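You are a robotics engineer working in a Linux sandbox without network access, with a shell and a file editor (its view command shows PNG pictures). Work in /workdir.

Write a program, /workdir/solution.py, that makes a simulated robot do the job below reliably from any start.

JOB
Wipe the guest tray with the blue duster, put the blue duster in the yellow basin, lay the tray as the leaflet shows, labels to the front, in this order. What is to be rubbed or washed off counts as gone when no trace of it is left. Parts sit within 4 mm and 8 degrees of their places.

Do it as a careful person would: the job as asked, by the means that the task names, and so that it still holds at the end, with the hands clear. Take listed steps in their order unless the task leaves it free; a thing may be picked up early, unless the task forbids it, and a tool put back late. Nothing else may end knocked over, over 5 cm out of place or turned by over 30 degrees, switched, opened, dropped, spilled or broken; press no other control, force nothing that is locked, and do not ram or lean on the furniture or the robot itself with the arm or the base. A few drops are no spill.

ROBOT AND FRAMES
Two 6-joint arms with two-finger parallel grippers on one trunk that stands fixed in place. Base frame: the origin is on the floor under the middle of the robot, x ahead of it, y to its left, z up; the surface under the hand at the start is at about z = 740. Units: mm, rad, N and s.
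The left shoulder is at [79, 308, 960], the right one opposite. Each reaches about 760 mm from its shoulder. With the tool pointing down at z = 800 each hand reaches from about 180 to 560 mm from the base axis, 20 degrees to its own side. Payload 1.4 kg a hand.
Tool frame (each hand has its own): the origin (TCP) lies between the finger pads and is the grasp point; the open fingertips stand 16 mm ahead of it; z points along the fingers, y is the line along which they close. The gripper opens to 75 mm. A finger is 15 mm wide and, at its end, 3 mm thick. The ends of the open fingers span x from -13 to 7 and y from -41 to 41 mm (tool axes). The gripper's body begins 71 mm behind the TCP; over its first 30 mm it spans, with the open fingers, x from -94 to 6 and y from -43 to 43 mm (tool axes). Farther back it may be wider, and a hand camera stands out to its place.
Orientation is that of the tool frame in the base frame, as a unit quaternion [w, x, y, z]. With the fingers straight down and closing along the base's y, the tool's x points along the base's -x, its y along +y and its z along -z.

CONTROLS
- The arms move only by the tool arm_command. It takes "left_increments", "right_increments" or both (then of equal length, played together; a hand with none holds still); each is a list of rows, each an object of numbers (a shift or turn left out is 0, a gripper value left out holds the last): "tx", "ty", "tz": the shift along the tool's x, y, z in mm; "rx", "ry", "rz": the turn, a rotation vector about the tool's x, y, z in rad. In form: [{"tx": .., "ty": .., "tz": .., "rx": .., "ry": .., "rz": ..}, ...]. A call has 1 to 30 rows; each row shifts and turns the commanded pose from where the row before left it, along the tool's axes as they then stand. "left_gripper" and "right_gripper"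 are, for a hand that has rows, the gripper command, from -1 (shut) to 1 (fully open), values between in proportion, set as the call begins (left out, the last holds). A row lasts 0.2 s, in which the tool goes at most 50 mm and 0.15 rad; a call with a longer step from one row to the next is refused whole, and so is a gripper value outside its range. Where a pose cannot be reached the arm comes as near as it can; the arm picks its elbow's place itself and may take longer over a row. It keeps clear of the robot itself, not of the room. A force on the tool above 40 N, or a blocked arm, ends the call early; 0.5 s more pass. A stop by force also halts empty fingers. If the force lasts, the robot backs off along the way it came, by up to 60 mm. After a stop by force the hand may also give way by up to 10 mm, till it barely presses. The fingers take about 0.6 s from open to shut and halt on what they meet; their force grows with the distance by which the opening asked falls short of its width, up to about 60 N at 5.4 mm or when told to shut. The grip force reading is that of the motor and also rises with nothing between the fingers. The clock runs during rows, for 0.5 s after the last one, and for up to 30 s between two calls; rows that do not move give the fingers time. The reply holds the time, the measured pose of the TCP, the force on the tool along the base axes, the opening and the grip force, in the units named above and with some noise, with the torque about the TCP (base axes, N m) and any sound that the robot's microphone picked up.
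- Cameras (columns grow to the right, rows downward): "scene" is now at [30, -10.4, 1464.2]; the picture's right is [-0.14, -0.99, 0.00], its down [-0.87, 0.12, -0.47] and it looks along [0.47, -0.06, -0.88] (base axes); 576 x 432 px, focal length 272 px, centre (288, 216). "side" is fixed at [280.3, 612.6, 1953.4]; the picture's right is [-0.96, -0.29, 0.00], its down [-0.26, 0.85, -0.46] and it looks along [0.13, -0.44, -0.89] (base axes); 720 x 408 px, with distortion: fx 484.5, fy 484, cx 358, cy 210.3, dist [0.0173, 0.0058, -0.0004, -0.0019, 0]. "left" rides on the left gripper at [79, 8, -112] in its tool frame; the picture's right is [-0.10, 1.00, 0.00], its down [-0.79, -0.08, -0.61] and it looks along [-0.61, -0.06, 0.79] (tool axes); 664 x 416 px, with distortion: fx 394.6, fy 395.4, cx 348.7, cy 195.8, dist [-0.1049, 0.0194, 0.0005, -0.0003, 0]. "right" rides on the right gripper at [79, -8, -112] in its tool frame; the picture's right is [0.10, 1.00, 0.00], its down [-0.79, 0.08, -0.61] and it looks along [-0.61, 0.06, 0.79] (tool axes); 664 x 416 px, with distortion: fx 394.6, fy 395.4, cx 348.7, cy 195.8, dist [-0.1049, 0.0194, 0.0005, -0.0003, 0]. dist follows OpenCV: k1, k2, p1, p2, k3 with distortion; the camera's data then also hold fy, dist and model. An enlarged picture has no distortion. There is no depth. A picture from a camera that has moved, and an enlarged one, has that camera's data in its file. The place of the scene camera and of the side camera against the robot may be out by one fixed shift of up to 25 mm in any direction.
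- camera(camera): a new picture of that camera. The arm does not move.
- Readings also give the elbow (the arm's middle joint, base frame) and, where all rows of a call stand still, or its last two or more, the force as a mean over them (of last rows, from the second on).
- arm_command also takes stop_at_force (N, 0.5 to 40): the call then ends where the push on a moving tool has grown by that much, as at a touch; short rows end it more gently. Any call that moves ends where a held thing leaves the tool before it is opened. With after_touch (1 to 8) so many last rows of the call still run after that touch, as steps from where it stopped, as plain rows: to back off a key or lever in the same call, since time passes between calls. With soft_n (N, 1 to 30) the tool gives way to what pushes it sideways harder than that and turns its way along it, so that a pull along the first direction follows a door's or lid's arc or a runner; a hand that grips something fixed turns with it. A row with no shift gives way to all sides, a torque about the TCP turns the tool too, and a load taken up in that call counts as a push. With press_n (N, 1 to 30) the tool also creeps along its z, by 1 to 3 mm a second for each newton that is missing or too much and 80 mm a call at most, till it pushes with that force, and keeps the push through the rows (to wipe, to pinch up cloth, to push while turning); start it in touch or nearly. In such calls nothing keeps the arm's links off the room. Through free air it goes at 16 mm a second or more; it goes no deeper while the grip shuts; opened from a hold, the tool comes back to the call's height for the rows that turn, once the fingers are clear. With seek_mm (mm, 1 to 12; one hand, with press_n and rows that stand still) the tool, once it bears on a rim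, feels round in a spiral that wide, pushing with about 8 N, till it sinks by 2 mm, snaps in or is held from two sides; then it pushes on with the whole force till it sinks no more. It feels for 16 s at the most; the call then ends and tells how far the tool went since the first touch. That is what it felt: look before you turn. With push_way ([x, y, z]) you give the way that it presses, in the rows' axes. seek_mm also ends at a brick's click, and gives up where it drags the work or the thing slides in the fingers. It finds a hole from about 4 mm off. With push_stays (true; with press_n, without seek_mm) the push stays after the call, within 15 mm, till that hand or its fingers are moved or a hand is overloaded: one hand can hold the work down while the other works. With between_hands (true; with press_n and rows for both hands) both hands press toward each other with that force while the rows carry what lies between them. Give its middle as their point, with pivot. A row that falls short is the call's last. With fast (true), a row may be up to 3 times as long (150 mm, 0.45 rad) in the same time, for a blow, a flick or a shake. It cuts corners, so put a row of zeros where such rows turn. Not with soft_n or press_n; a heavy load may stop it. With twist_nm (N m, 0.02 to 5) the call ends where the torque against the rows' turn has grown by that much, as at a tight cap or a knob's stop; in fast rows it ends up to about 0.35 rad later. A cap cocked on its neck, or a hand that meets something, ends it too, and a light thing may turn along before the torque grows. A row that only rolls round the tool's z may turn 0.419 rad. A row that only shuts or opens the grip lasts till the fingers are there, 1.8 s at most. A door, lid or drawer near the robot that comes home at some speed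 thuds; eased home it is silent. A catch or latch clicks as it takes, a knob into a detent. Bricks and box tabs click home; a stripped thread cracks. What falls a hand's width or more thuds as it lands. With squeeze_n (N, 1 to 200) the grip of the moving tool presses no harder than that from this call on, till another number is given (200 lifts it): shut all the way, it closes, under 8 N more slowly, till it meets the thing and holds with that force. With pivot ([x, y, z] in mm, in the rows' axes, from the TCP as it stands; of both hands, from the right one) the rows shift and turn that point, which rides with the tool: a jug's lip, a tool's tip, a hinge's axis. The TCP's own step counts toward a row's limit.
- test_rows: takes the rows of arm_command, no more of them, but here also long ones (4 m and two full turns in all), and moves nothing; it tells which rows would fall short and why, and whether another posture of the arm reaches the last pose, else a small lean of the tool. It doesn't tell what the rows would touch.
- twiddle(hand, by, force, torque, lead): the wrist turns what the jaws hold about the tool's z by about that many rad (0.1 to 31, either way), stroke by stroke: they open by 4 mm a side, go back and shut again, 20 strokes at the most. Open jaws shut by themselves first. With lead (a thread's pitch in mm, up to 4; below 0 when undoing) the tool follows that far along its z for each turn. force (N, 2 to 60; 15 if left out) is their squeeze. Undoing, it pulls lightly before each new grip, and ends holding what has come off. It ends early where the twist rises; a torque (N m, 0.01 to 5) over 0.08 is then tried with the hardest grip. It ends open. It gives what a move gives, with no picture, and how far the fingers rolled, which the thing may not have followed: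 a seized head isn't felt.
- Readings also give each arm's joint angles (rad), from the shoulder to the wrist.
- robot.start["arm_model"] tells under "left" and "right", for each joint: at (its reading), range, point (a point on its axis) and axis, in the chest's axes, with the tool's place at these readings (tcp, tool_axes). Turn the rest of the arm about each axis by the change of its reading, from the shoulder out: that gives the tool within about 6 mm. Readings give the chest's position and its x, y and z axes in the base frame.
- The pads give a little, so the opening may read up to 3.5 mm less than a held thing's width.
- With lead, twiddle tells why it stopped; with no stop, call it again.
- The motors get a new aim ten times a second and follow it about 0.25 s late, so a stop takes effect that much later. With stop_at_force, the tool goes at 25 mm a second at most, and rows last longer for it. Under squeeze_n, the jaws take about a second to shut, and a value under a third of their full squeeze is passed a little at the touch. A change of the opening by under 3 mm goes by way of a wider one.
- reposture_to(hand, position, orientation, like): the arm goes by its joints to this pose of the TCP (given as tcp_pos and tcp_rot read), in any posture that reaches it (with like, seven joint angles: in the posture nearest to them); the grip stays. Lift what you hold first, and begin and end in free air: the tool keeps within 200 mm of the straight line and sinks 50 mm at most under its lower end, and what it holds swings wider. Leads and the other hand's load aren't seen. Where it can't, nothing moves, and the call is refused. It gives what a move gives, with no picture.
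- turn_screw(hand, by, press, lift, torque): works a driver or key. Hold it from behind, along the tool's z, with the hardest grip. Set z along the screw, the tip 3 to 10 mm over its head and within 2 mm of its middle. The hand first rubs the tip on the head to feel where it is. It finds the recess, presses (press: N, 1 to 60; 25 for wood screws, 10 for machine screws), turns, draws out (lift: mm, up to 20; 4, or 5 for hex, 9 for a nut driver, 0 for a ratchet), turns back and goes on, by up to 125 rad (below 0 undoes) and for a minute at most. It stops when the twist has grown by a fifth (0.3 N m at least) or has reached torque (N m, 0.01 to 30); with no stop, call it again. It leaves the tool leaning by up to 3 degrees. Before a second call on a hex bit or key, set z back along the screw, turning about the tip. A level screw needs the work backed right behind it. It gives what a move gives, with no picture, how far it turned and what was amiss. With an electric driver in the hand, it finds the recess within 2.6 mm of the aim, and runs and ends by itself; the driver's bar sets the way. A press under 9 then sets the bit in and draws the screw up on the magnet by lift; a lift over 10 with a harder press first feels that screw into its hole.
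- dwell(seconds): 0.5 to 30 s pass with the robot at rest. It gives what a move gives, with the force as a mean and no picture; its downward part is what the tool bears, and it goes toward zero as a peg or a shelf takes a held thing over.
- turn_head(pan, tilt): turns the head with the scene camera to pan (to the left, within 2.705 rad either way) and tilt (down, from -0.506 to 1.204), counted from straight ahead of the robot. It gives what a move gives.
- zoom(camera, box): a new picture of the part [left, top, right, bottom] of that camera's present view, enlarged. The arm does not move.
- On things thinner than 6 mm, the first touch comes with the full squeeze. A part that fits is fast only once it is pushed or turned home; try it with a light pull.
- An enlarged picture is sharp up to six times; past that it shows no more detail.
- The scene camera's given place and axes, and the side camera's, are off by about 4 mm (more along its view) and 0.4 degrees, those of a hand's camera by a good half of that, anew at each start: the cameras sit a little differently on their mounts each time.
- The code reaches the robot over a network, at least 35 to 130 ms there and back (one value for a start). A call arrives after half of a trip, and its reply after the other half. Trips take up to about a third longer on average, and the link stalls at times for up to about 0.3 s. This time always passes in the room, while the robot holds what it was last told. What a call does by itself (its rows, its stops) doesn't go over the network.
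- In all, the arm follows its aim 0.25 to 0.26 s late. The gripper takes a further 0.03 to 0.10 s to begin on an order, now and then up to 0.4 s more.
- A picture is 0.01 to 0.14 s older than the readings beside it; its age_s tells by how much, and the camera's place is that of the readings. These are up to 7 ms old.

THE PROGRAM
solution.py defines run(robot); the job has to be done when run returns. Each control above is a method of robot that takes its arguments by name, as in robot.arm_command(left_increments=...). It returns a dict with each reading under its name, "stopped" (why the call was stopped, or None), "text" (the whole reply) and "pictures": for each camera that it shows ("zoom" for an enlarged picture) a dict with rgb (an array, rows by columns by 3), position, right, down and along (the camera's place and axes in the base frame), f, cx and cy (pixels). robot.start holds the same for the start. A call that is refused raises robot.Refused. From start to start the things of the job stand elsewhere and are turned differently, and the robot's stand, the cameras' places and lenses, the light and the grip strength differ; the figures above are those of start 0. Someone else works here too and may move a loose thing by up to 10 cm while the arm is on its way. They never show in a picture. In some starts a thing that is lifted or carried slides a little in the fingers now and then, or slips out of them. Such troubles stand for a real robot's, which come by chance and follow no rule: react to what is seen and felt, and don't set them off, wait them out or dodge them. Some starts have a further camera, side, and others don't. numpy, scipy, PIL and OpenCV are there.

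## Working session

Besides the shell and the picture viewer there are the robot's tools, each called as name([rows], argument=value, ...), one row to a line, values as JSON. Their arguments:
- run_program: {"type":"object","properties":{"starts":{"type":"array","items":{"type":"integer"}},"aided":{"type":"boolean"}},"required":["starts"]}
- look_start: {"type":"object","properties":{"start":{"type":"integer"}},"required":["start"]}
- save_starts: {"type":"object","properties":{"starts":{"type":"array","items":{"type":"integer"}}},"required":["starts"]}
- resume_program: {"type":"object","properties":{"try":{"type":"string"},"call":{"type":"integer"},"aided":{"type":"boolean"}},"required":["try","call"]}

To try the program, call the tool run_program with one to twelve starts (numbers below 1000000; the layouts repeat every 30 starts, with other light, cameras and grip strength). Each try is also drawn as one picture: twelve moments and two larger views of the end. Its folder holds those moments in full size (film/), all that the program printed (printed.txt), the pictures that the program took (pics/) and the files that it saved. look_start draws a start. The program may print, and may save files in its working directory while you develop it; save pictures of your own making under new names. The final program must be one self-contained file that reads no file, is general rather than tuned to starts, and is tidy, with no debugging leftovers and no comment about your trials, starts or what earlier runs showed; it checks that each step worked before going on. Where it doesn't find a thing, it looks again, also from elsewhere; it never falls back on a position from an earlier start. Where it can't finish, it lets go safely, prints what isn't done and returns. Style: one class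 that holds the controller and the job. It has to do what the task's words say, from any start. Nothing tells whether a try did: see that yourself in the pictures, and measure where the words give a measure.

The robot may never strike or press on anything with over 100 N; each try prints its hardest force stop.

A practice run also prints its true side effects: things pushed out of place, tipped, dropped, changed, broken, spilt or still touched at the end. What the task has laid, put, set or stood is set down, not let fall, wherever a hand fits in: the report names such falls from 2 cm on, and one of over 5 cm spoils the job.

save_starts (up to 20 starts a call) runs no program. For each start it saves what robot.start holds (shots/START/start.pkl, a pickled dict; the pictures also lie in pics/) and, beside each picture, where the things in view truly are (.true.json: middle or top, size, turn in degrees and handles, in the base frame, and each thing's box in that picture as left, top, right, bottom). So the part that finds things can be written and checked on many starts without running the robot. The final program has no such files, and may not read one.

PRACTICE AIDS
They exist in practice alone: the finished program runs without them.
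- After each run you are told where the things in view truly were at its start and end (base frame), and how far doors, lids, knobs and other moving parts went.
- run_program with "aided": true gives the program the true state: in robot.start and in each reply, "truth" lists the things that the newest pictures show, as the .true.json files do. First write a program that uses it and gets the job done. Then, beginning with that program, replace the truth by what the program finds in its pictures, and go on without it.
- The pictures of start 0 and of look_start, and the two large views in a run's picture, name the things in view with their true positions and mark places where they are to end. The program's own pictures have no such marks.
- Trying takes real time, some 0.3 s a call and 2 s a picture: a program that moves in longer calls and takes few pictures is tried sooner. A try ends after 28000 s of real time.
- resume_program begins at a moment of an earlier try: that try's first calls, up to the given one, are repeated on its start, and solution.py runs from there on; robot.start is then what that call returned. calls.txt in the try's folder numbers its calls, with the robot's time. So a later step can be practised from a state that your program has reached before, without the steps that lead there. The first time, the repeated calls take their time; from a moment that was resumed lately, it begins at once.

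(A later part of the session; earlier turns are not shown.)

```bash
cd /workdir; cat dev/ctl.py dev/ctl_lay.py dev/ctl_job.py
```

```text
# ---------------------------------------------------------------- the controller

ROW_KEYS = ("tx", "ty", "tz", "rx", "ry", "rz")
MOST_TRIES = 9
TRAY_DOUBT = 0.3


def tolerances(sideways, height, lean, turn):
    """Weights under which a miss by one of these amounts counts as one."""
    return np.diag(1 / np.array([sideways, sideways, height, lean, lean, turn]))


class GuestTray:
    """Controls the two arms and the cameras, and does the job with them."""

    def __init__(self, robot):
        self.robot = robot
        self.arms = [make_arm(name, robot.start) for name in SIDES]
        self.things = make_things()
        self.tray, self.leaflet, self.basin, self.duster = (self.things[row[0]] for row in FIXTURES)
        self.parts = [self.things[row[0]] for row in LAYOUT]
        self.head = self.region = None
        self.wiped = self.disturbed = False

    def standing(self, *without):
        """The things whose places are known and that no hand holds."""
        without = [id(thing) for thing in (*without, *(arm.held for arm in self.arms))]
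        return [thing for thing in self.things.values() if thing.T is not None and id(thing) not in without]

    def obstacles(self, *without):
        return self.standing(*without) + [PLATE]

    # ------------------------------------------------------------ moving

    def note(self, reply):
        for arm in self.arms:
            note_joints(arm, read_joints(reply, arm.name))
            arm.gap = reply[arm.name + "_finger_gap"]
        return reply

    def send(self, arm, poses, opening=None, **options):
        """Commands a run of poses, one row each, and tells whether the arm was let finish it."""
        rows = []
        for T in poses:
            for step in tool_line(arm.command, T, 48.0, 0.145):
                rows.append(dict(zip(ROW_KEYS, row_between(arm.command, step).tolist())))
                arm.command = step
        if opening is not None:
            arm.opening = float(np.clip(opening, 0, FULL_OPENING))
            options[arm.name + "_gripper"] = 2 * arm.opening / FULL_OPENING - 1
        for first in range(0, len(rows), 30):
            options[arm.name + "_increments"] = rows[first:first + 30]
            reply = self.note(self.robot.arm_command(**options))
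            if reply["stopped"] or "out of reach" in reply["text"]:
                break
        else:
            if np.linalg.norm(arm.command[:3, 3] - tool_pose(arm.side, arm.q)[:3, 3]) < 35:
                return True
        arm.command, arm.in_step = tool_pose(arm.side, arm.q + arm.sag), False
        return False

    def get_in_step(self, arm):
        """Makes the commanded pose known again, and bends the elbow if it has come too straight."""
        q = arm.q + SAG + max(JOINT_LOW[2] - arm.q[2], 0) * np.array([0, -0.9, 1.5, -0.6, 0, 0])
        T = tool_pose(arm.side, q)
        x, y, z, w = Rotation.from_matrix(T[:3, :3]).as_quat().tolist()
        try:
            self.note(self.robot.reposture_to(hand=arm.name, position=T[:3, 3].tolist(), orientation=[w, x, y, z],
                                              like=robot_joints(arm.side, q).tolist()))
            arm.command, arm.in_step, arm.sag = T, True, SAG.copy()
        except self.robot.Refused:
            arm.command = tool_pose(arm.side, arm.q + SAG)

    def follow(self, arm, legs, speed=180.0, free=True, **options):
        """Moves along paths of readings, one after another. In free air it has to arrive, and learns the sag."""
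        steps = [arm.q[None]]
        for leg in legs:
            if len(leg) and np.abs(leg - steps[-1][-1]).max() > 0.0015:
                steps.append(paced(arm.side, np.vstack([steps[-1][-1], leg]), speed))
        aims, way = aims_for(arm, np.vstack(steps[1:] or steps))
        finished = self.send(arm, tool_pose(arm.side, aims), **options)
        ends = tool_pose(arm.side, np.array([steps[-1][-1], arm.q]))[:, :3, 3]
        if free and np.linalg.norm(ends[0] - ends[1]) > 13:
            return False
        if finished and free and arm.in_step:
            arm.sag += 0.25 * np.abs(way) * np.clip(aims[-1] - way * FRICTION - arm.sag - arm.q, -0.012, 0.012)
        return finished

    def line(self, arm, T, speed=90.0, **options):
        """Moves the tool straight towards a pose, as far as the arm reaches."""
        return self.follow(arm, [reachable_part(arm, tool_line(true_tool(arm), T, 8.0, 0.05))], speed, **options)

    def lower(self, arm, T, speed=90.0, **options):
        """Moves the tool to above a pose, at about its present height, and then straight down to it."""
        q = readings_for(arm, T, JOINT_LOW[2] - 0.03)
        return self.follow(arm, [ascent(arm, q, underside(arm, arm.q) - 12)[::-1]], speed, **options)

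    def rise(self, arm, level=CLEAR_HEIGHT):
        """Lifts the hand and its load straight up, above a level."""
        if underside(arm, arm.q) < level - 3:
            self.follow(arm, [ascent(arm, arm.q, level)], 110.0, free=False)
        if not arm.in_step:
            self.get_in_step(arm)

    def travel(self, arm, goal, **options):
        """Takes the arm, over all things, to these readings; the other arm makes way first."""
        if goal is None or not np.isfinite(goal).all():
            return False
        for other in self.arms:
            if other is not arm:
                self.park(other)
        if not arm.in_step:
            self.rise(arm)
        out = self.parking_way(arm)[::-1] if arm.parked else arm.q[None]
        arm.parked = False
        up, over, down = route(arm, out[-1], goal, self.obstacles())
        legs = [np.vstack([out, up]), over, down]
        return self.follow(arm, [np.vstack(legs[:2]), down] if len(out) > 1 else legs, **options)

    @staticmethod
    def parking_way(arm):
        """Out of the head's view, with the arm drawn in while it passes the side."""
        return np.array([TUCKED - [0.6, 0, 0, 0, 0, 0], TUCKED, PARKED]) * [arm.side, 1, 1, 1, 1, 1]

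    def park(self, arm):
        """Takes an empty hand aside. What the other arm does may change the command that it holds there."""
        for _ in range(3):
            if not arm.parked and not arm.held:
                if not arm.in_step:
                    self.rise(arm)
                way = self.parking_way(arm)
                up, over, down = route(arm, arm.q, way[0], self.obstacles())
                arm.parked = self.follow(arm, [up, np.vstack([over, down, way])], 210.0)
                arm.in_step = False

    def settle(self, arm, goal, point, weights, tries=4):
        """Moves the fewest joints till the weighted miss, at a point of the tool, is below one."""
        for attempt in range(tries):
            tool = true_tool(arm)
            at = apply(tool, point)
            miss = weights @ np.r_[apply(goal, point) - at, between(tool, goal)[3:]]
            if np.linalg.norm(miss) < 1:
                return attempt
            step = least_joints(weights @ joint_rates(arm.side, arm.q, at), miss)
            step *= 0.12 / max(np.abs(step).max(), 0.12)
            if not self.follow(arm, [np.clip(arm.q + step, JOINT_LOW, JOINT_HIGH)[None]], 60.0):
                break
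        return tries

    def set_fingers(self, arm, opening, **options):
        self.send(arm, [arm.command] * 2, opening, **options)

    # ------------------------------------------------------------ seeing

    def overview(self, points=None):
        """An enlarged picture from the head, put together from tiles, of these points or the table."""
        size, tile = np.array(self.head.rgb.shape[1::-1]), np.array([144, 108])
        low, high = np.array([0, 45]), np.array([size[0], 369])
        if points is not None:
            pixels = np.clip(project(self.head, points)[0], 0, size)
            low, high = pixels.min(0), pixels.max(0)
        counts = np.maximum(np.ceil((high - low) / tile), 1).astype(int)
        corner = np.clip((low + high - counts * tile) // 2, 0, size - counts * tile).astype(int)
        tiles = [[self.robot.zoom(camera="scene", box=np.r_[corner + tile * (i, j), corner + tile * (i + 1, j + 1)].tolist())
                  ["pictures"]["zoom"] for i in range(counts[0])] for j in range(counts[1])]
        rgb = np.vstack([np.hstack([picture["rgb"] for picture in row]) for row in tiles])
        return make_view({**tiles[0][0], "rgb": rgb}, self.head.T)

    def look(self, arm, sought=None):
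        """A picture from the hand. It is placed by the things in it, and corrects their poses in turn.

        Its clarity tells, by name, how well each thing in view showed. If one is plainly not there,
        the table counts as disturbed until the next survey.
        """
        rows, columns = self.robot.start["pictures"][arm.name]["rgb"].shape[:2]
        view = make_view(self.robot.zoom(camera=arm.name, box=[0, 0, columns, rows])["pictures"]["zoom"], None)
        view.blinds.append(Record(T=true_tool(arm), shape=hand_shape(arm.gap)))
        view.screens, view.clarity = self.standing() + view.blinds, {}
        if arm.held is not None:
            view.screens.append(Record(T=true_tool(arm) @ arm.grip, shape=arm.held.shape))
        landmarks = self.standing(self.duster, self.leaflet)
        view.agreement = locate_camera(arm, view, landmarks)
        for thing, own in zip(landmarks, view.agreement.each):
            outlook = view.T[:3, 3] - middle_of(thing)
            if own.count > 20 and (thing is sought or outlook[2] > 0.3 * np.linalg.norm(outlook)):
                view.clarity[thing.name] = self.update(view, thing, own, thing is sought)
                if view.clarity[thing.name] < 0.25 and own.count > 45 and arm.calibrated and thing.alarms < 2:
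                    thing.alarms += 1
                    self.disturbed = True
        return view

    def update(self, view, thing, own, sought):
        """Takes over a thing's own fit, or a wider one if that is better; tells how clearly the thing showed."""
        shape, placed = thing.shape, view.agreement.placed
        clear = own.support > 0.55 * shape.crisp
        if thing is not self.tray and clear and placed:
            self.correct(thing, own.T @ inv(thing.T), max(own.doubt, 0.6))
        weak = not clear and (sought or own.count > 45) or sought and own.support < 0.85 and shape.radius > 90
        if thing is not self.tray and weak and (placed or view.agreement.count < 2 * own.count):
            wider = refit(view, thing, view.screens, 7.0)
            if wider.count > 0.7 * own.count and wider.support > 0.75 * shape.crisp and outweighs(wider, own, shape, 0.03):
                self.correct(thing, wider.motion, 2.5)
                own = wider
        return own.support / shape.crisp

    def calibrate(self, arm):
        """Looks at the tray with the wrist turned in several ways, to learn the arm's errors."""
        places = apply(self.tray.T, [[x, y, 0] for x in (-130, 0, 130) for y in (-80, 0, 80)])
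        place = min(places, key=lambda place: abs(radius_from(arm, place) - 340) - place[0] / 4)
        for _ in range(0 if arm.calibrated else 2):
            good = 0
            for tilt, spin in ((0.0, 1.2), (0.45, 0.0), (0.0, -1.2)):
                swing = np.arctan2(place[1] - 300 * arm.side, place[0] - 60)
                tool = pose(rz(swing) @ ry(np.pi - tilt) @ rz(spin), place)
                self.travel(arm, viewpoint(arm, place, self.obstacles(), tool))
                good += self.look(arm).agreement.support > 0.48
            if good == 3:
                break
            self.survey()
        arm.calibrated = True

    def riders(self, thing):
        """The parts that sit in their places in a thing."""
        return [part for part in self.parts if part.holder is thing and part.T is not None and thing.T is not None
                and not any(part is arm.held for arm in self.arms)
                and np.linalg.norm(part.T[:3, 3] - home_pose(part)[:3, 3]) < 15]

    def correct(self, thing, motion, doubt):
        """Moves what is known of a thing's pose, and that of all that sits in it."""
        for rider in self.riders(thing):
            self.correct(rider, motion, max(rider.doubt, doubt))
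        thing.T, thing.doubt = squared(motion @ thing.T), TRAY_DOUBT if thing is self.tray else doubt

    def unsettle(self, thing, doubt=2.0):
        """Notes that a thing, and all that sits in it, may have been moved a little."""
        if thing is not self.tray and thing.T is not None:
            self.correct(thing, np.eye(4), max(thing.doubt, doubt))

    def read(self, view, thing, screens):
        """Reads a thing's label; among its neighbours in the stand, a bottle is read only if need be."""
        if not (thing.shape is BOTTLE and self.in_place(thing, 3.0) and label_known(thing)):
            read_label(view, thing, screens)

    def sight(self, arm, thing, doubt=3.0):
        """Looks at a standing thing from the hand; if it is in view but does not show, forgets its pose."""
        self.unsettle(thing, doubt)
        view = self.look(arm, thing)
        clarity = duster_share(view, thing) if thing is self.duster else view.clarity.get(thing.name)
        if clarity is not None and clarity < 0.5:
            thing.missed_at.append(middle_of(thing))
            forget(thing)
        elif clarity is not None:
            self.read(view, thing, view.screens)
        return thing.T is not None

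    def visit(self, thing, **options):
        """Takes the nearer hand to where it sees a thing, and looks at it."""
        arm = nearest(self.arms, middle_of(thing))
        self.calibrate(arm)
        return (thing.T is not None and self.travel(arm, viewpoint(arm, middle_of(thing), self.obstacles(), **options))
                and self.sight(arm, thing))

    def first_survey(self):
        """Turns the head to the table, corrects its camera by the tray, and finds everything."""
        for arm in self.arms:
            self.park(arm)
        for pan in (0.1 + 0.4 * self.robot.start["head pan, tilt"][0], 0.0, 0.35, -0.3):
            self.robot.turn_head(pan=pan, tilt=1.05)
            picture = self.robot.camera(camera="scene")["pictures"]["scene"]
            self.head = make_view(picture, given_pose(picture))
            view = self.overview()
            find_tray(view, colour_maps(view), self.tray)
            if self.tray.T is not None:
                self.head.T, self.tray.doubt = view.T, TRAY_DOUBT
                find_leaflet(view, self.leaflet)
                self.survey(view)
                outlines = [apply(thing.T, thing.shape.skin[:, :3]) for thing in self.standing(self.leaflet)]
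                self.region = ConvexHull(np.vstack(outlines)[:, :2]).equations
                self.search()
                return True
        return False

    def survey(self, view=None):
        """Checks from the head that everything is where it is thought to be, and finds what is not."""
        if view is None:
            for arm in self.arms:
                self.park(arm)
< truncated lines 290-428 >
....gap < width + 8:
                miss = inv(true_tool(arm)) @ tool
                arm.held, arm.width, arm.source, arm.known_grip = thing, arm.gap, thing.T, None
                arm.grip = pose(ry(rotvec(miss[:3, :3])[1]), miss[:3, 3] * [1, 0, 1]) @ move.grip
                return True
            self.set_fingers(arm, arm.gap + 10)
        self.rise(arm)
        self.disturbed = True
        return False

    def fit_grip(self, arm, view):
        """Finds in the hand's picture how the thing sits between the fingers, and whether it has slid there."""
        tool, shape, fits = true_tool(arm), arm.held.shape, []
        T = tool @ (arm.grip if arm.known_grip is None else arm.known_grip)
        axes = np.kron(np.eye(2), tool[:3, :3])
        for prior in (spread(1.2, 1.2, 1.0, 0.012, 0.02, 0.02), spread(6, 1.5, 7, 0.02, 0.16, 0.03)):
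            fits.append(fit(view, [Record(shape=shape, T=T)], view.screens[:-1], apply(tool, PAD), axes @ prior @ axes.T))
        near, wide = fits
        slid = wide.support > 0.65 * shape.crisp and wide.count > 0.75 * near.count and outweighs(wide, near, shape, 0.08)
        arm.held.T = (wide if slid else near).motion @ T
        arm.grip = inv(tool) @ arm.held.T
        if slid or arm.known_grip is None:
            arm.known_grip = arm.grip
        return fits

    def inspect(self, arm, move):
        """Looks at the held thing and at its place; false if either is not as the move was planned for."""
        thing = arm.held
        holder = thing.holder if move.kind == "lay" and thing.holder is not self.tray else None
        if holder:
            self.unsettle(base_of(thing), 1.5)
        view = self.look(arm, holder)
        if thing is self.duster:
            return not self.disturbed
        self.fit_grip(arm, view)
        change = between(move.target @ inv(move.grip), self.aim(thing, move) @ inv(arm.grip))
        return not self.disturbed and np.linalg.norm(change[:3]) < 12 and np.linalg.norm(change[3:]) < 0.2

    @staticmethod
    def aim(thing, move):
        """The move's target, after what has since been seen of the thing's holder and label."""
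        if move.kind != "lay":
            return move.target
        home, turns = home_pose(thing), label_turns(thing)
        return home @ pose(rz(turns[0] if len(turns) == 1 else heading(inv(home) @ move.target)))

    def height(self, arm, move):
        """How far the held thing is above its seat."""
        return (true_tool(arm) @ arm.grip - self.aim(arm.held, move))[2, 3]

    def enter(self, arm, move, poses):
        """Leads the held thing into its close-fitting place along these poses, which count from its seat."""
        def tools():
            return self.aim(arm.held, move) @ poses @ inv(arm.grip)

        self.lower(arm, tools()[0])
        if not self.inspect(arm, move):
            return False
        self.settle(arm, tools()[0], arm.grip[:3, 3], tolerances(1.5, 1.5, 0.04, 0.025), 3)
        path = np.vstack([tool_line(a, b, 4.0, 0.04) for a, b in zip(tools(), tools()[1:])])
        self.follow(arm, [reachable_part(arm, path)], 30.0, free=False)
        return True

    def insert(self, arm, move):
        """Takes the held thing past the rim of its place, by another corner each time that it catches."""
        depth = arm.held.holder.shape.height - arm.held.holder.shape.floor
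        options = entries(arm, self.aim(arm.held, move), depth, self.obstacles())
        for poses in (options * 2)[:4]:
            if not self.enter(arm, move, poses) or not self.still_holds(arm):
                return False
            if self.height(arm, move) < max(depth - 8, 7):
                return True
            self.line(arm, shifted(true_tool(arm), (depth + 10 - self.height(arm, move)) * UP), free=False)
        return False

    def line_up(self, arm, move):
        """Holds the thing just above its seat, where nothing drags on it, and brings it to its place.

        If it fits closely in a holder that has slid on the tray, it draws that back. A cover is
        only held still, as its glass would lean rather than slide.
        """
        thing, lead = arm.held, arm.held.shape.lead
        any_turn = thing.shape.turns == ROUND and thing.label is None
        weights = tolerances(1.2, 2.0, 0.03, 0.1 if any_turn else 1 / thing.shape.radius)
        if not lead:
            self.lower(arm, shifted(self.aim(thing, move), move.drop * UP) @ inv(arm.grip), 70.0)
        for step in range(5):
            if not self.still_holds(arm) or not self.inspect(arm, move):
                return False
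            if thing.shape is COVER:
                break
            target = self.aim(thing, move)
            astray = (due_pose(thing) - target)[:3, 3] * [1, 1, 0]
            draws = lead and np.linalg.norm(astray) > 1.7 and step < 4
            aside = astray + unit(astray) * lead.play if draws else astray / 2
            tool = shifted(target, aside + move.drop * UP) @ inv(arm.grip)
            if self.settle(arm, tool, arm.grip[:3, 3], weights, 3) == 0 or step > 0 and not draws:
                break
        return self.height(arm, move) < move.drop + 4.5 and (true_tool(arm) @ arm.grip)[2, 2] > 0.994

    def put(self, move):
        """Carries the held thing to the move's target and sets it down; false if that did not come about."""
        arm, thing = move.arm, move.arm.held
        miss = between(true_tool(arm) @ arm.grip, move.target)
        if move.kind == "lay" and np.linalg.norm(miss[:3]) < 9 and np.linalg.norm(miss[3:]) < 0.3:
            self.line(arm, shifted(true_tool(arm), (move.drop + miss[2]) * UP), 70.0, free=False)
            done = self.line_up(arm, move)
        else:
            q = readings_for(arm, move.target @ inv(arm.grip))
            level = underside(arm, q) + hover_height(move.target, thing.shape, self.obstacles())
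            done = (joint_room(q) > -0.03 and self.travel(arm, ascent(arm, q, level)[-1])
                    and self.still_holds(arm) and self.inspect(arm, move))
            if done and move.kind == "lay":
                done = (not thing.shape.lead or self.insert(arm, move)) and self.line_up(arm, move)
            elif done:
                height = 3.0 if thing is self.duster else -1.0
                self.lower(arm, shifted(move.target, height * UP) @ inv(arm.grip), 55.0, free=False)
        if self.still_holds(arm) and done:
            self.let_go(arm, self.aim(thing, move), move.release)
        return done

    def let_go(self, arm, T, opening):
        """Opens the hand, lifts it off the thing that now stands at about T, and looks whether it does."""
        thing = arm.held
        miss = between(T, true_tool(arm) @ arm.grip) * [1, 1, 0, 0, 0, 1]
        self.set_fingers(arm, opening)
        if arm.width + 4 < arm.gap < arm.opening - 5:
            self.set_fingers(arm, arm.gap - 3)
        arm.held = None
        self.correct(thing, twist(miss * (np.linalg.norm(miss) < 8), T[:3, 3]) @ T @ inv(thing.T), 2.0)
        if thing.holder:
            self.unsettle(base_of(thing))
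        self.rise(arm, underside(arm, arm.q) + top_of(thing.shape, T) + 28 - true_tool(arm)[2, 3])
        self.sight(arm, thing, 2.0)

    def give_back(self, arm):
        """Lowers the held thing where it was taken from until it touches, and lets go."""
        for _ in range(3):
            q = readings_for(arm, arm.source @ inv(arm.grip), JOINT_LOW[2])
            level = underside(arm, q) + hover_height(arm.source, arm.held.shape, self.obstacles())
            if self.travel(arm, ascent(arm, q, level)[-1]):
                break
        if self.still_holds(arm):
            self.lower(arm, shifted(arm.source, 30 * UP) @ inv(arm.grip), free=False)
            self.lower(arm, shifted(arm.source, -UP) @ inv(arm.grip), 30.0, free=False, stop_at_force=6)
            self.let_go(arm, arm.source, arm.gap + 14)

    def draw(self, thing, move):
        """Slides a thing that the hand has closed on, with all that sits in it, to the move's target."""
        arm, start = move.arm, true_tool(move.arm)
        goal = shifted(move.target @ inv(thing.T) @ start, UP)
        self.line(arm, shifted(start, 0.15 * (goal - start)[:3, 3] + 2 * UP), 30.0, free=False)
        self.line(arm, goal, 50.0, free=False)
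        self.settle(arm, goal, arm.grip[:3, 3], tolerances(1.2, 3.0, 0.05, 1 / thing.shape.radius), 3)
        self.let_go(arm, move.target, move.release)

    # ------------------------------------------------------------ laying the tray

    def in_place(self, thing, slack=1.0):
        """Whether a part sits in its holder, and on the tray, as the leaflet shows, for all that is known."""
        if thing.T is None or thing.holder.T is None or not upright(thing.T):
            return False
        miss = inv(home_pose(thing)) @ thing.T
        askance = np.linalg.norm(miss[:2, 3]) - (1 if thing.shape.lead else 0)
        astray = 0.0 if thing.shape is COVER else np.linalg.norm((thing.T - due_pose(thing))[:2, 3])
        turns = label_turns(thing)
        turn = 0.0 if len(turns) == ROUND else np.abs(wrap(turns - heading(miss))).min()
        return (max(askance, astray) < 2.7 * slack and abs(miss[2, 3]) < 3
                and turn < (0.03 if thing.shape.radius > 90 else 0.09) * slack)

    def ready(self, thing):
        """Whether the holder of a part is there to take it."""
        return thing.holder is self.tray or self.ready(thing.holder) and self.in_place(thing.holder, 6.0)

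    def targets(self, thing):
        """The poses in which a thing would sit as the leaflet shows."""
        return (home_pose(thing) if self.ready(thing) else due_pose(thing)) @ pose(rz(label_turns(thing)))

    def deliver(self, arm, move):
        """Lays what the arm holds in its place, or else sets it down where it can be taken anew."""
        thing = arm.held
        for attempt in range(6):
            if not self.still_holds(arm):
                return
            if self.disturbed:
                self.rise(arm)
                self.survey()
            picks, targets, obstacles, plan = self.in_hand(arm), self.targets(thing), self.obstacles(), None
            if move.kind == "lay" and attempt < 3 and self.ready(thing):
                plan = plan_lay([(arm, picks)], thing.shape, targets, obstacles)
            elif move.kind != "lay" and attempt == 0:
                plan = best_place(arm, thing.shape, picks, move.target[None], obstacles, False)
            plan = plan or plan_aside(self.arms, arm, picks, thing, targets, obstacles, self.region)
            if not plan or self.put(plan):
                break
        if self.still_holds(arm):
            self.give_back(arm)

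    def shift(self, thing, ready):
        """Makes the next move with a part, towards its place or else aside; false if none can be planned."""
        targets, obstacles = self.targets(thing), self.obstacles(thing)
        if self.riders(thing) and self.in_place(thing, 10.0):
            move = plan_nudge(self.arms, thing, targets, obstacles)
        else:
            move = plan_move(self.arms, thing, targets, obstacles, self.region, ready)
        if move and self.take(thing, move):
            if move.kind == "draw":
                self.draw(thing, move)
            else:
                self.deliver(move.arm, move)
        return move is not None

    def lay(self, thing):
        """One step towards having a part in its place: finding it, reading it, making room, or moving it."""
        thing.tries += 1
        if self.disturbed or thing.T is None:
            self.survey()
            self.search()
        for _ in range(2):
            if thing.T is not None and not label_known(thing):
                self.visit(thing, outlooks=label_outlooks(thing))
        if thing.T is None or not self.ready(thing) or self.in_place(thing):
            return
        settle_label(thing)
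        home = Record(shape=thing.shape, T=home_pose(thing))
        loose = [part for part in self.standing(thing) if part.holder and not self.in_place(part, 6.0)]
        intruders = [part for part in loose if overlap(home, part)]
        if intruders or not self.shift(thing, True):
            if not any(self.shift(part, False) for part in intruders or self.hindrances(thing, loose)):
                self.visit(thing)

    def hindrances(self, thing, loose):
        """Those loose parts, next to a thing or to its place, without which it could be moved."""
        ends = np.array([middle_of(thing), home_pose(thing)[:3, 3]])
        near = sorted(loose, key=lambda part: np.linalg.norm(ends - middle_of(part), axis=1).min() - part.shape.radius)
        for group in [[part] for part in near[:3]] + [near[:4]]:
            if plan_move(self.arms, thing, self.targets(thing), self.obstacles(thing, *group), self.region):
                return group
        return []

    def laid(self, thing):
        """Whether a part needs no more work; a glass under its cover moves only with its coaster."""
        return (self.in_place(thing, 1.0 + thing.tries / 20) and (label_known(thing) or thing.tries > 4)
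                or thing.shape is GLASS and bool(self.riders(thing)))

    def waiting(self, count):
        """Those of the first parts that can be worked on now; one that has failed often goes last."""
        parts = [part for part in self.parts[:count] if part.tries < MOST_TRIES and self.ready(part) and not self.laid(part)]
        return sorted(parts, key=lambda part: part.tries // 4)

    def lay_tray(self):
        """Lays the parts step by step, and checks all from the head after each step."""
        for count in LAYOUT_STEPS:
            while self.waiting(count):
                while parts := self.waiting(count):
                    self.lay(parts[0])
                self.survey()
                self.search()

    # ------------------------------------------------------------ the job

    def work(self):
        if self.first_survey() and self.basin.T is not None:
            self.wiped = self.wipe()
            if self.duster_in_basin():
                self.lay_tray()

    def finish(self):
        """Empties the hands and takes them clear."""
        for arm in self.arms:
            if self.still_holds(arm):
                self.give_back(arm)
            self.park(arm)

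    def left_undone(self):
        if self.tray.T is None:
            return ["everything: the tray was not found"]
        return (["wiping the tray"] * (not self.wiped) + ["putting the duster in the basin"] * (not self.duster_in_basin())
                + [f"laying the {part.name}" for part in self.parts if not self.in_place(part, 1.6)])


def run(robot):
    job = GuestTray(robot)
    try:
        job.work()
    except robot.Refused as refusal:
        print("Stopped early, as a call was refused:", refusal)
    job.finish()
    undone = job.left_undone()
    print("Not done: " + ", ".join(undone) if undone else "Done: tray wiped, duster in the basin, tray laid.")
```

```bash
cd /workdir; sed -n 284,380p dev/ctl.py; echo ------; sed -n 1,56p dev/ctl_lay.py
```

```text
    def survey(self, view=None):
        """Checks from the head that everything is where it is thought to be, and finds what is not."""
        if view is None:
            for arm in self.arms:
                self.park(arm)
            view = self.overview()
        for arm in (arm for arm in self.arms if arm.held):
            view.blinds += [Record(T=np.eye(4), shape=arm_shape(arm.side, true_joints(arm))),
                            Record(T=true_tool(arm), shape=hand_shape(arm.gap)),
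                            Record(T=true_tool(arm) @ arm.grip, shape=arm.held.shape)]
        self.disturbed = False
        for thing in self.standing(self.duster):
            self.check(view, thing)
        for part in self.missing(self.parts):
            trial = part.tries and part.holder.T is not None and Record(shape=part.shape, T=home_pose(part))
            result = trial and fit_level(view, trial, self.standing() + view.blinds, 1.5)
            if result and result.count > 25 and result.support > 0.75 * part.shape.crisp:
                part.T, part.doubt = result.motion @ trial.T, 2.5
        self.find_missing(view, SEARCH_AREA)
        if not any(arm.held is self.duster for arm in self.arms):
            self.duster.T = find_duster(view, self.standing())
        return view

    def check(self, view, thing):
        """Compares a thing's pose with the head's picture, which is less exact than one from a hand."""
        screens = self.standing() + view.blinds
        result = refit(view, thing, screens, 0.7 if thing is self.tray else 2.5)
        if result.count < 25:
            return
        if result.support > (0.85 if thing is self.tray else 0.55) * thing.shape.crisp:
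            self.read(Record(**{**vars(view), "T": inv(result.motion) @ view.T}), thing, screens)
            change = between(thing.T, result.motion @ thing.T)
            moved = np.linalg.norm(change[:3]) + abs(change[5]) * thing.shape.radius / 2
            if moved > (1.2 if thing is self.tray else 4.0):
                self.correct(thing, result.motion, 2.5)
            elif moved > 2.0:
                self.unsettle(thing)
        elif thing is self.tray:
            self.follow_tray(view, result)
        elif thing.shape is LEAFLET:
            find_leaflet(view, thing)
        else:
            forget(thing)

    def follow_tray(self, view, unmoved):
        """Finds the tray anew, and takes that over if it shows better there than in the fit where it was."""
        trial = Record(shape=TRAY, T=None)
        find_tray(Record(**vars(view)), colour_maps(view), trial)
        result = trial.T is not None and fit_level(view, trial, self.standing(self.tray) + view.blinds, 1.5)
        if result and outweighs(result, unmoved, TRAY, 0.08):
            T = result.motion @ trial.T
            turn = wrap(heading(T) - heading(self.tray.T), np.pi)
            self.correct(self.tray, flat(*T[:3, 3], heading(self.tray.T) + turn) @ inv(self.tray.T), 2.5)

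    def missing(self, things):
        return [thing for thing in things if thing.T is None and not any(thing is arm.held for arm in self.arms)]

    def find_missing(self, view, area):
        maps = self.missing([self.basin] + self.parts) and colour_maps(view, self.standing() + view.blinds)
        for group, tumbled in (([self.basin], False), (self.parts, False), (self.parts, True)):
            sought = self.missing(group)
            if sought:
                find(view, maps, sought, self.standing(self.duster), tumbled, area)
            for thing in (thing for thing in sought if thing.T is not None):
                read_label(view, thing, self.standing() + view.blinds)

    def search(self):
        """Looks from the hands for what the head has not found: where it was, in the shadows, elsewhere."""
        sought = [thing for thing in self.missing([self.basin] + self.parts) if thing.searches < 3]
        for thing in sought:
            thing.searches += 1
            if thing.last is not None:
                thing.T = thing.last
                self.visit(thing, outlooks=(250 * UP,))
        places = places_within(self.region, 110, 25) + 8 * UP
        places = places[(clearance(places[:, None], 0.0, self.obstacles()) > 5)
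                        & (np.minimum(*(radius_from(arm, places) for arm in self.arms)) < 760)]
        hidden_by_parts, hidden_by_leaflet = (
            ~unobstructed(self.head.T[:3, 3], places, np.zeros(len(places)), screens)
            for screens in (self.standing(self.leaflet), self.standing(*self.parts)))
        unseen = 0.03 + hidden_by_parts + 0.1 * hidden_by_leaflet
        near = np.linalg.norm(places[:, None] - places, axis=-1) < 150
        for _ in range(12):
            if not self.missing(sought):
                break
            k = np.argmax(near @ unseen)
            arm = nearest(self.arms, places[k])
            self.calibrate(arm)
            if self.travel(arm, viewpoint(arm, places[k], self.obstacles())):
                view = self.look(arm)
                self.find_missing(view, places[k, :2, None] + [-220, 220])
                unseen[near[k] & in_frame(view, project(view, places)[0], 30)
                       & unobstructed(view.T[:3, 3], places, np.zeros(len(places)), view.screens)] = 0
            unseen[near[k]] *= 0.3
------

    # ------------------------------------------------------------ taking and putting

    def in_hand(self, arm):
        """The grasp that the arm has, in the form of grasps to choose from."""
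        return Record(tools=true_tool(arm)[None], grips=arm.grip[None], widths=np.array([arm.gap]),
                      openings=np.array([arm.gap]), costs=np.zeros(1), leeway=1.0)

    def still_holds(self, arm):
        """Whether the fingers still rest on the thing; if not, its place is no longer known."""
        if arm.held and arm.gap < 0.6 * arm.width:
            forget(arm.held)
            arm.held.last, arm.held = None, None
        return arm.held is not None

    def approach(self, thing, move):
        """Brings the open hand over a thing, looking twice; returns how far that is from its planned pose."""
        arm, planned, turn = move.arm, thing.T, label_turns(thing)[0]
        self.calibrate(arm)
        top = top_of(thing.shape, planned)
        for near in (False, True):
            if thing.T is None:
                return None
            tool, before = thing.T @ inv(planned) @ move.tool, thing.T
            if near:
                q = readings_for(arm, tool)
                arrived = joint_room(q) > -0.02 and self.travel(
                    arm, ascent(arm, q, underside(arm, q) + top + 22 - tool[2, 3])[-1], opening=move.opening)
            else:
                arrived = self.travel(arm, viewpoint(arm, middle_of(thing), self.obstacles(), tool))
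            if (not arrived or not self.sight(arm, thing, 1.5 if near else 3.0) or self.disturbed
                    or thing.holder and self.laid(thing)
                    or np.linalg.norm(thing.T[:3, 3] - before[:3, 3]) > (12 if near else 7)
                    or abs(wrap(label_turns(thing)[0] - turn)) > 0.3):
                return None
        return thing.T @ inv(planned)

    def take(self, thing, move):
        """Closes the hand on a thing, and tells whether it has it."""
        arm, correction = move.arm, self.approach(thing, move)
        if correction is None:
            return False
        tool, width = correction @ move.tool, 10.0 if thing is self.duster else move.width
        if thing is self.duster:
            self.line(arm, shifted(tool, -4 * UP), 60.0, free=False)
        elif self.lower(arm, tool, 70.0):
            self.settle(arm, tool, PAD, tolerances(2.2, 2.2, 0.05, 0.05), 3)
        if thing is self.duster or np.linalg.norm(apply(true_tool(arm), PAD) - apply(tool, PAD)) < 6:
            self.set_fingers(arm, 0.0, squeeze_n=thing.shape.squeeze)
            if 0.6 * width - 1 < arm.gap < width + 8:
                miss = inv(true_tool(arm)) @ tool
                arm.held, arm.width, arm.source, arm.known_grip = thing, arm.gap, thing.T, None
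                arm.grip = pose(ry(rotvec(miss[:3, :3])[1]), miss[:3, 3] * [1, 0, 1]) @ move.grip
                return True
            self.set_fingers(arm, arm.gap + 10)
        self.rise(arm)
```

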